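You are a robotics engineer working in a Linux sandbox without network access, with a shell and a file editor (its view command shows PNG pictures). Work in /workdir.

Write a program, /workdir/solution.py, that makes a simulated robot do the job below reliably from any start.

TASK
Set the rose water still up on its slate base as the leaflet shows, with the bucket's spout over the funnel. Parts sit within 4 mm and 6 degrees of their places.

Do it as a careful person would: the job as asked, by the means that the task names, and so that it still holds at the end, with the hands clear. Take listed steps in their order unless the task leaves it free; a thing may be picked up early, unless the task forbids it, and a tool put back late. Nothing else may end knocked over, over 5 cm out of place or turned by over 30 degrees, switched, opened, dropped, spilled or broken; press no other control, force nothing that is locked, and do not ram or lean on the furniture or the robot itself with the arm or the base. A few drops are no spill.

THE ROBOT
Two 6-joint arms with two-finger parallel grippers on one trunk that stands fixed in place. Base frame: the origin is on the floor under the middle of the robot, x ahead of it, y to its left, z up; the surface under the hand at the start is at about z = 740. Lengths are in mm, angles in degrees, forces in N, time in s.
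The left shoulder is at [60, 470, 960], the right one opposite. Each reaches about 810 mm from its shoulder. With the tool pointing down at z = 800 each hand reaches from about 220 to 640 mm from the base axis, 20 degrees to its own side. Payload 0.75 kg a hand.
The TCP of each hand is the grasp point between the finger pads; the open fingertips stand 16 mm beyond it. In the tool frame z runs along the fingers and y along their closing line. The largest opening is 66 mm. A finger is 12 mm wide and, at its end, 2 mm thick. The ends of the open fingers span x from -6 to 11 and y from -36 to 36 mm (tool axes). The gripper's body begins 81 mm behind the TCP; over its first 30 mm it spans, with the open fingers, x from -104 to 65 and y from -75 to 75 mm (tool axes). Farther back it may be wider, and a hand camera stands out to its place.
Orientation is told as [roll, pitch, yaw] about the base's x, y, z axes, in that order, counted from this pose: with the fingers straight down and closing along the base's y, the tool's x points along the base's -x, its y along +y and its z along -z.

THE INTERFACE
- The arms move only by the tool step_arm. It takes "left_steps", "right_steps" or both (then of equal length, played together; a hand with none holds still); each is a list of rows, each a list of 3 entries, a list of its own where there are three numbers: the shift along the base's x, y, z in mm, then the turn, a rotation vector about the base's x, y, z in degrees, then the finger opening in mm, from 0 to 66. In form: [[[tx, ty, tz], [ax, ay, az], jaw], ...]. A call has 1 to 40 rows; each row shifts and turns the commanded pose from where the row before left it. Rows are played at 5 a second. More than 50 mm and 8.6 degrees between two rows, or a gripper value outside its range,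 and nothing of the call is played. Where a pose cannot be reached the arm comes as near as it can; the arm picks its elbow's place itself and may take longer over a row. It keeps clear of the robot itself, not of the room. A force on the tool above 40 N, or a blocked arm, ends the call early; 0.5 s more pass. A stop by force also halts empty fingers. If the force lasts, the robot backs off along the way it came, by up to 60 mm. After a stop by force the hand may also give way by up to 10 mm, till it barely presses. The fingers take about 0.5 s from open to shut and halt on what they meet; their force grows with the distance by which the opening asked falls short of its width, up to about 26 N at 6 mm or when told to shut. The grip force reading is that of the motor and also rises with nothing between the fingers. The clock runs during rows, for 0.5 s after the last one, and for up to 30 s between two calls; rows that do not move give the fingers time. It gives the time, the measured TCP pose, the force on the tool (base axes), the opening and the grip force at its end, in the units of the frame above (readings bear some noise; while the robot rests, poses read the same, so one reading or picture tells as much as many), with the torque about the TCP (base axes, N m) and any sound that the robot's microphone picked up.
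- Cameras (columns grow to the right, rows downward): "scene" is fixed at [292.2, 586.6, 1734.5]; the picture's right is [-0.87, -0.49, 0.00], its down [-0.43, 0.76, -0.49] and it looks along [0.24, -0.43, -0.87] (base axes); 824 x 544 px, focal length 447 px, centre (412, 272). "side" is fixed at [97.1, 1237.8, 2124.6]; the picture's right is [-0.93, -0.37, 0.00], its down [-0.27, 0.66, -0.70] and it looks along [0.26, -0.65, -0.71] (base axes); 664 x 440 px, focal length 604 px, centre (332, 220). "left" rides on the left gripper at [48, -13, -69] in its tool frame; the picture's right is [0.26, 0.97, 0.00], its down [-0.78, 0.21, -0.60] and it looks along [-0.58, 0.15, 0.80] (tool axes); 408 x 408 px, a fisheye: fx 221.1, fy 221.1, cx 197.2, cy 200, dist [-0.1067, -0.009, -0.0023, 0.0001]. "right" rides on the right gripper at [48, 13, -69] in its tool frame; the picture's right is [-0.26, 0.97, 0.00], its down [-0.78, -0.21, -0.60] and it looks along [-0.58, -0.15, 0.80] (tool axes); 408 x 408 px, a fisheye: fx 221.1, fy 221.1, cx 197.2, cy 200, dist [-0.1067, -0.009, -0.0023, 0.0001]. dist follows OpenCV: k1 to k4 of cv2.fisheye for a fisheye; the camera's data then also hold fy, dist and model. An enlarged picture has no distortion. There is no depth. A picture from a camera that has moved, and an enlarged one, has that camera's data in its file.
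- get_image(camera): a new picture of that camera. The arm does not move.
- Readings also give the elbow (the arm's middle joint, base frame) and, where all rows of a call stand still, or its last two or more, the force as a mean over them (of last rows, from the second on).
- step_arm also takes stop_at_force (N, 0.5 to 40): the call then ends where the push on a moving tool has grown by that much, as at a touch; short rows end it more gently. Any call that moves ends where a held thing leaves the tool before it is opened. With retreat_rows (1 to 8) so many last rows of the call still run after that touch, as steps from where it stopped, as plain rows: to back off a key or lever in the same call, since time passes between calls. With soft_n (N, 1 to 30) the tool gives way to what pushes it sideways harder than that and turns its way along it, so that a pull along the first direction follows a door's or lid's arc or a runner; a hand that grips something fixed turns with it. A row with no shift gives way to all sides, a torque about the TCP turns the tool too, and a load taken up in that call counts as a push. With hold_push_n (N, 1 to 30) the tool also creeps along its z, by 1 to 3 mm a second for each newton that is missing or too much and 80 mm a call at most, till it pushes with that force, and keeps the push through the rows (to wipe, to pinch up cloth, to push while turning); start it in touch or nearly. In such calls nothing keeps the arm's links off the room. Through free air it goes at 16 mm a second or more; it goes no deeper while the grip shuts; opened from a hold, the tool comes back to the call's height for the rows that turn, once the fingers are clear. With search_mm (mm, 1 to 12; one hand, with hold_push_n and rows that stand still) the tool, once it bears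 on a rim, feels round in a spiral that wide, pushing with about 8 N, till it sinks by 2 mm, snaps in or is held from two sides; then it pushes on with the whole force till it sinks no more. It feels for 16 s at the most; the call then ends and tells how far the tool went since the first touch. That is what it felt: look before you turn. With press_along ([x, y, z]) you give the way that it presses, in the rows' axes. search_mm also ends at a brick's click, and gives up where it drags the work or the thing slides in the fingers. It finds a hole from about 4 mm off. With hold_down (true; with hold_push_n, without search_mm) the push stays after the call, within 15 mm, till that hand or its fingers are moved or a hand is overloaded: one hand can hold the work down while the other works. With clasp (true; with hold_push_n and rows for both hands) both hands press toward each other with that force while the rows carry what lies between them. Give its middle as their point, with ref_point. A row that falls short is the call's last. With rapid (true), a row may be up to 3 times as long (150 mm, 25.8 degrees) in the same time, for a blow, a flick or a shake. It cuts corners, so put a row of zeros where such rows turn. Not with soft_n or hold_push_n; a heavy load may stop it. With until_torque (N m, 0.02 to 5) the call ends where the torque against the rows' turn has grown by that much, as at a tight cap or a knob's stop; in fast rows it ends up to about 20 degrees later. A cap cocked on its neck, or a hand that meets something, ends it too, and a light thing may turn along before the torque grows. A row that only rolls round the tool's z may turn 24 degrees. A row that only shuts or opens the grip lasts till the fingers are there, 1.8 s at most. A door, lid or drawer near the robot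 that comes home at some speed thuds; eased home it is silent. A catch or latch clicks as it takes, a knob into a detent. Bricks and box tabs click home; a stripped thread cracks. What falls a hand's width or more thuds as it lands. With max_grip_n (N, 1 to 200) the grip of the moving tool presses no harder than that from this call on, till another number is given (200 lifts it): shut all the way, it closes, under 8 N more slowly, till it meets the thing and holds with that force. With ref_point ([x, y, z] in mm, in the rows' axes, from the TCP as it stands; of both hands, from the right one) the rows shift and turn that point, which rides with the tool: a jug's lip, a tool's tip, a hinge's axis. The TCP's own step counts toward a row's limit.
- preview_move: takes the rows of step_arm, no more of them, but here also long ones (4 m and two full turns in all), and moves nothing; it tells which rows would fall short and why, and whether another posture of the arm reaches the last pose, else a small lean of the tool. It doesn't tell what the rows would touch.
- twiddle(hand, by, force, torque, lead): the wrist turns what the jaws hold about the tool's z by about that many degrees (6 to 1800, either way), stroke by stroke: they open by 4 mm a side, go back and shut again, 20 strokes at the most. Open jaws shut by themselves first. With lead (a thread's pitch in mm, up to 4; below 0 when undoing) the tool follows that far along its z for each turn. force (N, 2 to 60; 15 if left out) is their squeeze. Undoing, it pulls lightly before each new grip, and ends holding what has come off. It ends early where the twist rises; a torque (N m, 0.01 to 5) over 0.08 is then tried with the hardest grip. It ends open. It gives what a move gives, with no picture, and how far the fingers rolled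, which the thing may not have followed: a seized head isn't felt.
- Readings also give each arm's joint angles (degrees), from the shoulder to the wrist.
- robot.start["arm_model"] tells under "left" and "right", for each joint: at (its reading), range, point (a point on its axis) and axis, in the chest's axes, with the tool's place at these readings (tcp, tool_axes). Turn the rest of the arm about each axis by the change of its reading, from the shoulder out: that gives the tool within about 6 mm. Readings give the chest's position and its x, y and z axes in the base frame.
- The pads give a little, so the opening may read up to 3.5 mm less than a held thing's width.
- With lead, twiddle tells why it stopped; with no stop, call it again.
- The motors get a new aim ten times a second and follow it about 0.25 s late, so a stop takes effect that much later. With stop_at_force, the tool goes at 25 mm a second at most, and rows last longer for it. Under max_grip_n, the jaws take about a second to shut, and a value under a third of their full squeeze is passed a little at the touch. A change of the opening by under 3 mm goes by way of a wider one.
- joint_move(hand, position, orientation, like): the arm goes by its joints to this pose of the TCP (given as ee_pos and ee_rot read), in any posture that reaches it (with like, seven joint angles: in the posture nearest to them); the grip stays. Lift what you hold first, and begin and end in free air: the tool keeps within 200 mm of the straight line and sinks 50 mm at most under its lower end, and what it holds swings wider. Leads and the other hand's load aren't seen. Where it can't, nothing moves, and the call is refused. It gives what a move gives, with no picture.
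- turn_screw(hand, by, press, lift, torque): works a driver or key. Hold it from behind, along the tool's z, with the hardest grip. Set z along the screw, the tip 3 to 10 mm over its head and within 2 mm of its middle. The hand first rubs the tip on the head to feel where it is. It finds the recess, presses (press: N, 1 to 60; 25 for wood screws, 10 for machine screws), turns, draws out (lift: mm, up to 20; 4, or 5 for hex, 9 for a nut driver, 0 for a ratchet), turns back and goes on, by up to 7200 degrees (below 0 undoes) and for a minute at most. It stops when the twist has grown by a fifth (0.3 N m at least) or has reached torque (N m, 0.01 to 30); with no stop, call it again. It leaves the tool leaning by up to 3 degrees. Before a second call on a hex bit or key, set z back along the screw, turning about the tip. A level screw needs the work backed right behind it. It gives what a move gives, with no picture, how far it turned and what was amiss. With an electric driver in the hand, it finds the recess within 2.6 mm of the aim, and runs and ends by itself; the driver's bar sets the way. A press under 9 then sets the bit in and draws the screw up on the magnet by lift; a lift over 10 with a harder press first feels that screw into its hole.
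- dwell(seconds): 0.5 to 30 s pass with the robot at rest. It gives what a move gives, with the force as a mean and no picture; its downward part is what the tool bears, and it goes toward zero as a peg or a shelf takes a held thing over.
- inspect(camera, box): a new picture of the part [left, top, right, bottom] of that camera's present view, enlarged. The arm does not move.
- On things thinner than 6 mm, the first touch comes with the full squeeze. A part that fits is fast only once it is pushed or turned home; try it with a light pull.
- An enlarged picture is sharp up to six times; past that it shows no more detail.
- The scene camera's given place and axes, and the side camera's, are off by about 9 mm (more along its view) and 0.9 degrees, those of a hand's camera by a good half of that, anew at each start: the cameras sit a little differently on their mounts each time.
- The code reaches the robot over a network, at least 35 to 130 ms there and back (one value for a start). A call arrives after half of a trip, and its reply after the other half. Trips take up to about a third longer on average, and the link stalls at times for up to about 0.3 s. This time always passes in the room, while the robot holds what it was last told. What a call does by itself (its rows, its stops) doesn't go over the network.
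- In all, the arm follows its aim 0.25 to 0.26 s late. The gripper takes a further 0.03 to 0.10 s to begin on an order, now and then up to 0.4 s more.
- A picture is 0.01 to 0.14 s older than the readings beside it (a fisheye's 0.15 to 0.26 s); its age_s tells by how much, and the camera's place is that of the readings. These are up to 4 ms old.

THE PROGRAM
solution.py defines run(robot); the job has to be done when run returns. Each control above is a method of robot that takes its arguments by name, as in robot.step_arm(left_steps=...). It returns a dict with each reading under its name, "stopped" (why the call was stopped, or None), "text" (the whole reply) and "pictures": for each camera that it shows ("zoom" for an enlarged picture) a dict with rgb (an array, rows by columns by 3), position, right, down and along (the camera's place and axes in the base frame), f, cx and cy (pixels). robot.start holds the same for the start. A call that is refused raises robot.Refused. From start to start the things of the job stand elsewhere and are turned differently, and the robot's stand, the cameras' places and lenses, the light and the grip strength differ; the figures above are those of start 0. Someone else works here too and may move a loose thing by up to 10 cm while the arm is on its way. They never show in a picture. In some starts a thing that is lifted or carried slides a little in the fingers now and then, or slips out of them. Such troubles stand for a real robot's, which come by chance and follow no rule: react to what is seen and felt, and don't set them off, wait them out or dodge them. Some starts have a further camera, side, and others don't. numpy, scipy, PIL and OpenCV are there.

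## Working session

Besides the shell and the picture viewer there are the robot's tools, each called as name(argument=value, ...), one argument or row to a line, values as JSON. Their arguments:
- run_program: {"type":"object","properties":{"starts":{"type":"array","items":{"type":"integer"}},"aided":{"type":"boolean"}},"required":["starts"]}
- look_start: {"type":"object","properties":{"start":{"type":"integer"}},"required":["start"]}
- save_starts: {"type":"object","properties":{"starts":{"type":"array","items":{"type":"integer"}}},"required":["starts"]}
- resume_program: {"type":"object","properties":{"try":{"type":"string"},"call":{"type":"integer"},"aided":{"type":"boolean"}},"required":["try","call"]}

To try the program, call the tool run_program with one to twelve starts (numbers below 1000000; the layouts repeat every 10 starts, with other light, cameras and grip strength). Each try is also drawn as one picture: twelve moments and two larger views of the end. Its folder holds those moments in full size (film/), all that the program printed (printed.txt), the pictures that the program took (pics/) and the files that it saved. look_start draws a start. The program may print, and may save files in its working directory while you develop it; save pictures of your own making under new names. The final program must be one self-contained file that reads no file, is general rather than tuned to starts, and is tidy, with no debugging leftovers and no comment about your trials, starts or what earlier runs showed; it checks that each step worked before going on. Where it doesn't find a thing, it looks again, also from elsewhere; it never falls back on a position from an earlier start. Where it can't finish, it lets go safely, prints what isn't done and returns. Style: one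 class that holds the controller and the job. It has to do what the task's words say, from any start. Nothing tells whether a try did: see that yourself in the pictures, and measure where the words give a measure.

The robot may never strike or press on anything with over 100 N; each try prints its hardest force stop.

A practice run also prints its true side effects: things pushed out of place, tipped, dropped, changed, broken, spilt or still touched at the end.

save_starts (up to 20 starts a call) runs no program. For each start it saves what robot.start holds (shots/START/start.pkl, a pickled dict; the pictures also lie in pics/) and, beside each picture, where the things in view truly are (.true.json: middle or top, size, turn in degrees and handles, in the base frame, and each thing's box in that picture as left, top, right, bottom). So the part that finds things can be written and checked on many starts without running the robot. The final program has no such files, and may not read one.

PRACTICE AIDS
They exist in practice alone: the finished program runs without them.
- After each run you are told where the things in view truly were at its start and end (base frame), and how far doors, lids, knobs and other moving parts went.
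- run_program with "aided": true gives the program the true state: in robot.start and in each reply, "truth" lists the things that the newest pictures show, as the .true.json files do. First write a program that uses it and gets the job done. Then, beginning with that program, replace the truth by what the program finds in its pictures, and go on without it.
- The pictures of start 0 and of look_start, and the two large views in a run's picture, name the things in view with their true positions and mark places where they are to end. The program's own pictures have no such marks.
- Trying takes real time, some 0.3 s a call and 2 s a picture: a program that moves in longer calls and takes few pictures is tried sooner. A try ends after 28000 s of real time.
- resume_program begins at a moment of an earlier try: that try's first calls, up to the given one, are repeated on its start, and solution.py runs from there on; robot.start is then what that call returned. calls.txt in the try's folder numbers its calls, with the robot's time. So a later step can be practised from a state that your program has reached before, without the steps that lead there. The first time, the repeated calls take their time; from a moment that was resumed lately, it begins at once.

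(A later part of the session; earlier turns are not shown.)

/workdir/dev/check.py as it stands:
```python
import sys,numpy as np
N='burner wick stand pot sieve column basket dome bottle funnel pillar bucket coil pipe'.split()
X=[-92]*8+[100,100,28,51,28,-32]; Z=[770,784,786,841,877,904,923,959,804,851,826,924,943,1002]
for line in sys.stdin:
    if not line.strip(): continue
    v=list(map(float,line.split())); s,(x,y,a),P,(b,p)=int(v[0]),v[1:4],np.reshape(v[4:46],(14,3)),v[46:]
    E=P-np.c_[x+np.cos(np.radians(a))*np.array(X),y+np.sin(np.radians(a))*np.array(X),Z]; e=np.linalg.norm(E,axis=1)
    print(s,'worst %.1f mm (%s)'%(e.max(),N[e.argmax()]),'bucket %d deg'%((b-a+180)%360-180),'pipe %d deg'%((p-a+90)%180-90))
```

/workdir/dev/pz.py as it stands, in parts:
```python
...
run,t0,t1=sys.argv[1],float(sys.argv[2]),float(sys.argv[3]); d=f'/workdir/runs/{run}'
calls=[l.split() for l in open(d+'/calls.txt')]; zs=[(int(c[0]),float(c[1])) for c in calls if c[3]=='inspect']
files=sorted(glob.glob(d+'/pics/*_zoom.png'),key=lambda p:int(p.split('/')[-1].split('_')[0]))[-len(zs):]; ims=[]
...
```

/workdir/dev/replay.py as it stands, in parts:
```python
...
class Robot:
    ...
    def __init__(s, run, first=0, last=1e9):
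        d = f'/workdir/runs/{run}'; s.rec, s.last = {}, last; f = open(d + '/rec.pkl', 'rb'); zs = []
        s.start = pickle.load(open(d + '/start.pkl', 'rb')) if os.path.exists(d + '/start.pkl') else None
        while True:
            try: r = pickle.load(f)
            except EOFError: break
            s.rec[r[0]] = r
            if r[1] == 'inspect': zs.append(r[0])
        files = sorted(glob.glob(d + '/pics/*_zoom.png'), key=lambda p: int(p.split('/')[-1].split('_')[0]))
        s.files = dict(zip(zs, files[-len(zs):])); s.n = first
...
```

View /workdir/view/a.png

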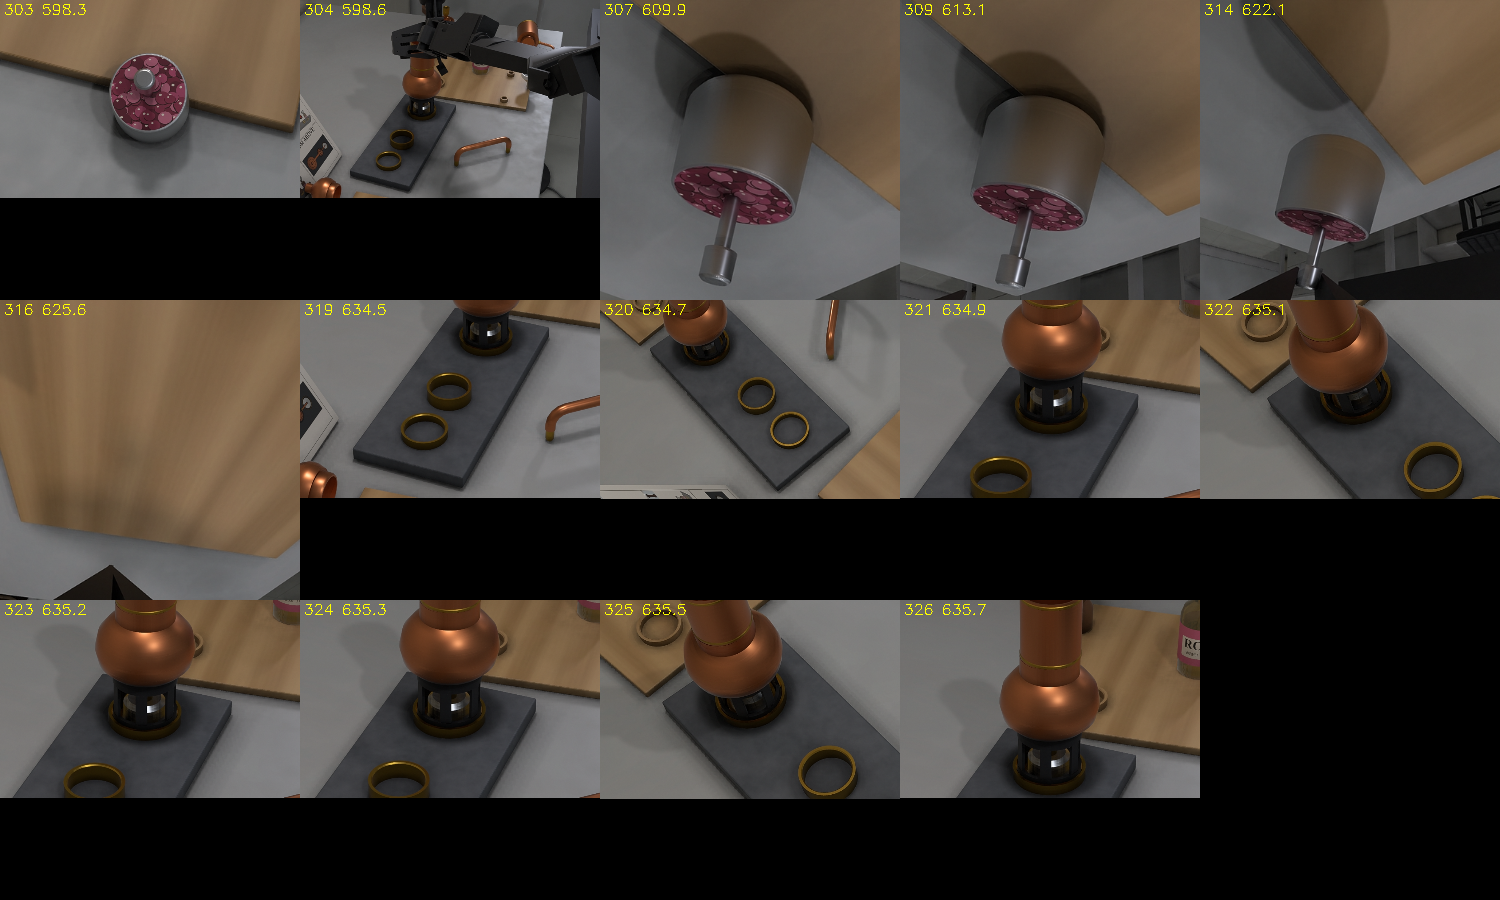

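```bash
cd /workdir; python dev/check.py <<'E'
81340 510 -20 -90 510 72 770 510 72 784 511 72 786 511 71 841 512 71 877 511 71 904 512 70 923 511 72 959 511 -120 804 511 -121 851 511 -48 826 510 -70 924 511 -47 943 511 12 1002 -90 -90
5521 654 -108 -6 561 -99 770 561 -98 784 562 -99 786 562 -99 841 562 -99 877 562 -99 904 563 -99 923 561 -99 959 753 -117 804 754 -117 851 681 -110 826 704 -113 924 681 -109 943 621 -105 1002 -6 -5
120733 513 -120 -89 512 -28 770 511 -28 784 512 -29 786 512 -30 841 512 -29 877 512 -30 904 512 -31 923 512 -30 959 516 -220 804 515 -221 851 515 -148 826 516 -172 924 516 -149 943 514 -89 1002 -89 -88
3894 510 -70 -90 510 23 770 510 22 784 510 22 786 511 23 841 511 22 877 510 23 904 510 22 923 510 22 959 510 -170 804 511 -170 851 511 -98 826 510 -121 924 510 -98 943 510 -38 1002 -90 -90
47105 450 -104 4 359 -110 770 359 -110 784 359 -110 786 359 -110 841 359 -109 877 359 -110 904 360 -109 923 359 -110 959 550 -98 804 549 -98 851 478 -102 826 501 -101 924 478 -102 943 419 -106 1002 4 4
738216 583 -78 173 675 -88 770 675 -88 784 675 -90 786 675 -89 841 675 -89 877 675 -88 904 675 -88 923 676 -88 959 484 -65 804 484 -65 851 556 -74 826 534 -71 924 556 -74 943 616 -81 1002 173 173
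29457 488 -5 -13 398 16 770 398 16 784 399 15 786 400 14 841 400 14 877 400 14 904 401 13 923 400 14 959 586 -27 804 587 -27 851 516 -11 826 538 -17 924 515 -12 944 458 1 1002 -13 -13
8868 641 129 -1 550 131 770 550 131 784 549 130 786 549 130 841 549 130 877 550 130 904 550 129 923 549 129 959 742 127 804 741 128 851 669 129 826 692 128 924 668 129 943 609 129 1002 0 0
61271 654 -107 -6 562 -98 770 563 -98 784 562 -99 786 563 -98 841 563 -98 877 562 -98 904 562 -99 923 562 -99 959 753 -118 804 753 -117 851 681 -110 826 704 -113 924 682 -110 943 622 -105 1002 -6 -5
39948 641 129 -1 549 130 770 549 131 784 549 131 786 550 131 841 550 130 877 550 130 904 551 130 923 550 131 959 741 128 804 741 127 851 669 128 826 692 127 924 669 127 943 610 129 1002 -1 -2
E
python - <<'E'
import glob,json,os,cv2,numpy as np
P=np.array([[459,72,770],[459,72,784],[460,72,786],[460,72,841],[460,72,904],[461,71,923],[460,71,959],[461,-120,804],[461,-120,851],[460,-48,826],[461,-71,924],[460,-49,943],[460,12,1002]])
X=np.array([-92]*7+[100,100,28,51,28,-32]); print('504199, 13 listed parts: worst %.1f mm'%np.hypot(P[:,0]-460,P[:,1]+20+X).max())
d='/workdir/runs/039_start504199/'
calls=[l.split() for l in open(d+'calls.txt')]; ins=[c for c in calls if c[3]=='inspect']
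z=sorted(glob.glob(d+'pics/*_zoom.png'),key=lambda p:int(os.path.basename(p).split('_')[0])); print(len(ins),len(z))
ims=[]
for c,p in zip(ins,z):
    if 325<=float(c[1])<=425:
        im=cv2.imread(p); s=200/max(im.shape[:2]); im=cv2.resize(im,None,fx=s,fy=s,interpolation=cv2.INTER_AREA); t=np.zeros((200,200,3),'u1'); t[:im.shape[0],:im.shape[1]]=im[:200,:200]; cv2.putText(t,os.path.basename(p)[:-9]+' '+c[1],(3,14),0,.45,(0,255,255),1); ims.append(t)
ims=ims[:48]
while len(ims)%8: ims.append(ims[0]*0)
cv2.imwrite('/workdir/view/a.png',np.vstack([np.hstack(ims[i:i+8]) for i in range(0,len(ims),8)]))
E
```

```text
81340 worst 2.8 mm (basket) bucket 0 deg pipe 0 deg
5521 worst 2.1 mm (coil) bucket 0 deg pipe 1 deg
120733 worst 3.0 mm (basket) bucket 0 deg pipe 1 deg
3894 worst 1.4 mm (pot) bucket 0 deg pipe 0 deg
47105 worst 2.3 mm (basket) bucket 0 deg pipe 0 deg
738216 worst 2.1 mm (dome) bucket 0 deg pipe 0 deg
29457 worst 3.8 mm (basket) bucket 0 deg pipe 0 deg
8868 worst 1.9 mm (basket) bucket 1 deg pipe 1 deg
61271 worst 1.7 mm (stand) bucket 0 deg pipe 1 deg
39948 worst 2.1 mm (basket) bucket 0 deg pipe -1 deg
504199, 13 listed parts: worst 1.4 mm
272 272
```

View /workdir/view/a.png

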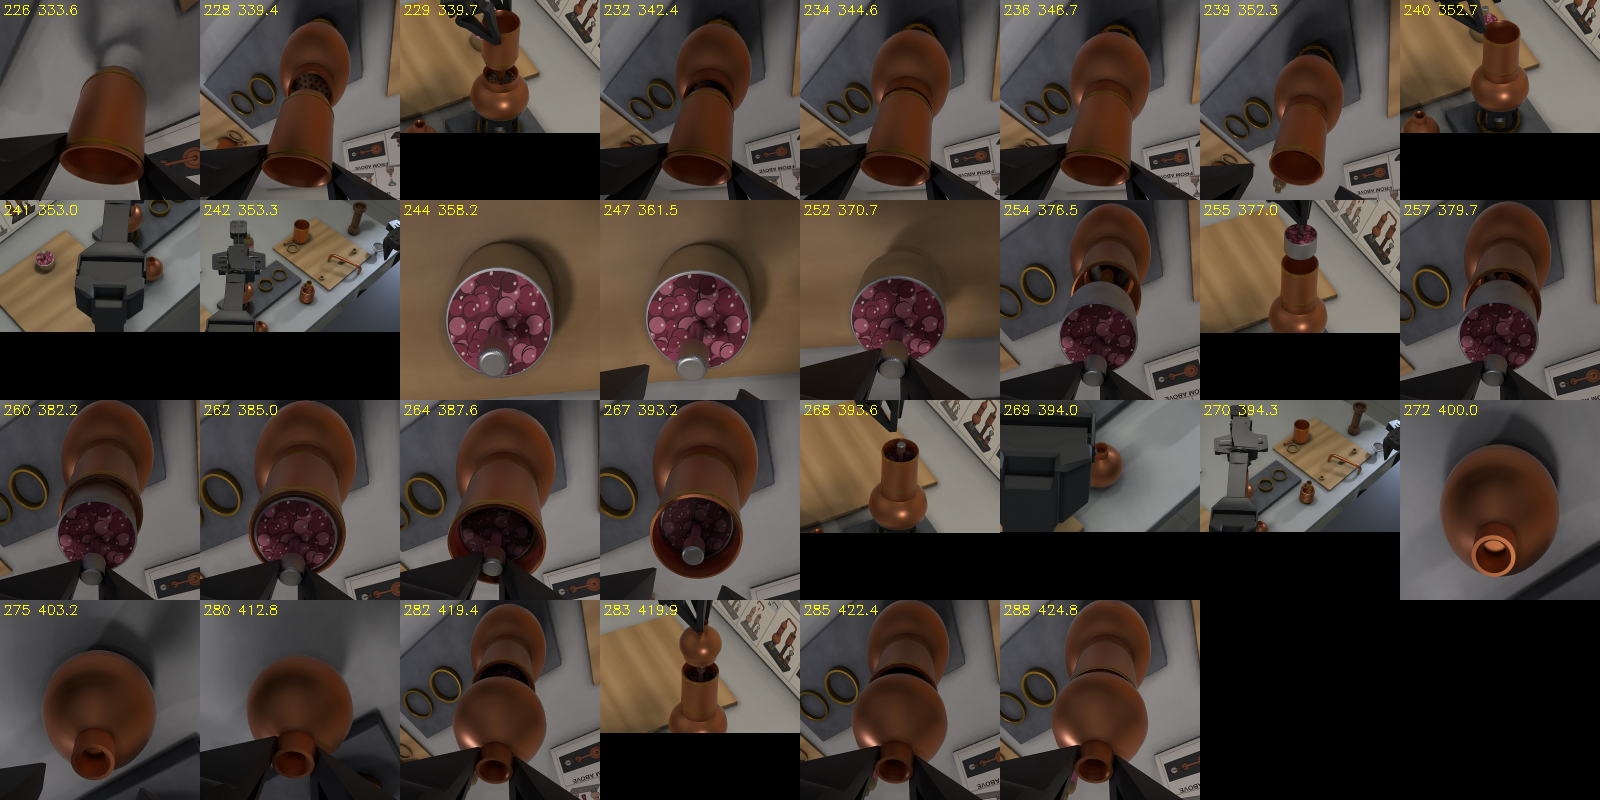

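```bash
cd /workdir; python - <<'E'
import glob,cv2,numpy as np
ims=[]
for s in [81340, 5521, 66092, 120733, 3894, 47105, 738216, 29457, 8868, 504199, 61271, 39948]:
    im=cv2.imread(sorted(glob.glob(f'/workdir/runs/039_start{s}/film/*.png'))[-1]); im=cv2.resize(im,(540,357),interpolation=cv2.INTER_AREA); cv2.putText(im,str(s),(4,18),0,.6,(0,255,255),2); ims.append(im)
cv2.imwrite('/workdir/view/a.png',np.vstack([np.hstack(ims[i:i+3]) for i in range(0,12,3)]))
E
cmp solution.py runs/039_start39948/solution.py && echo "solution.py is the file that ran"; tail -5 solution.py
```

```text
solution.py is the file that ran
        print("Not in place: " + ", ".join(missing) if missing else "The still is set up.")


def run(robot):
    StillBuilder(robot).run()
```

View /workdir/view/a.png

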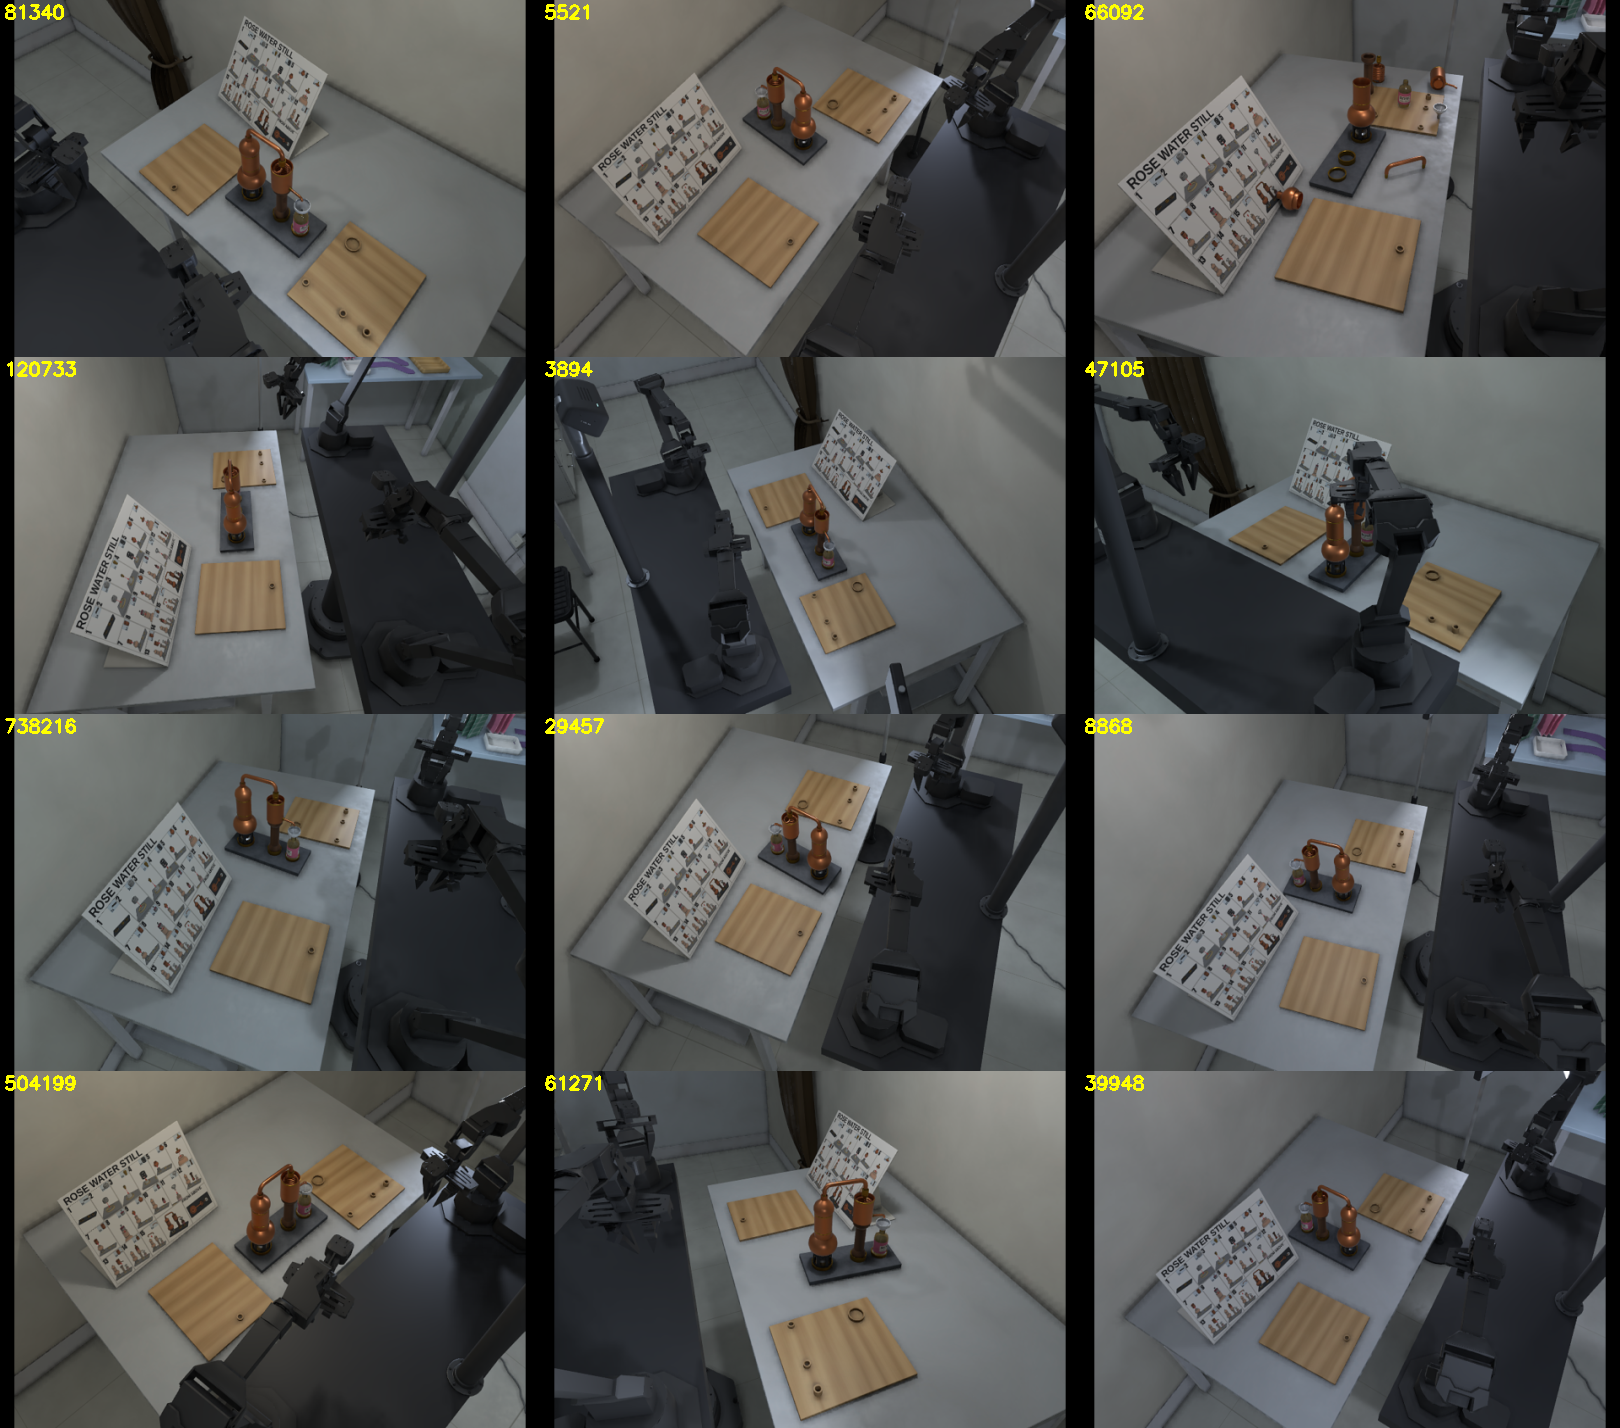

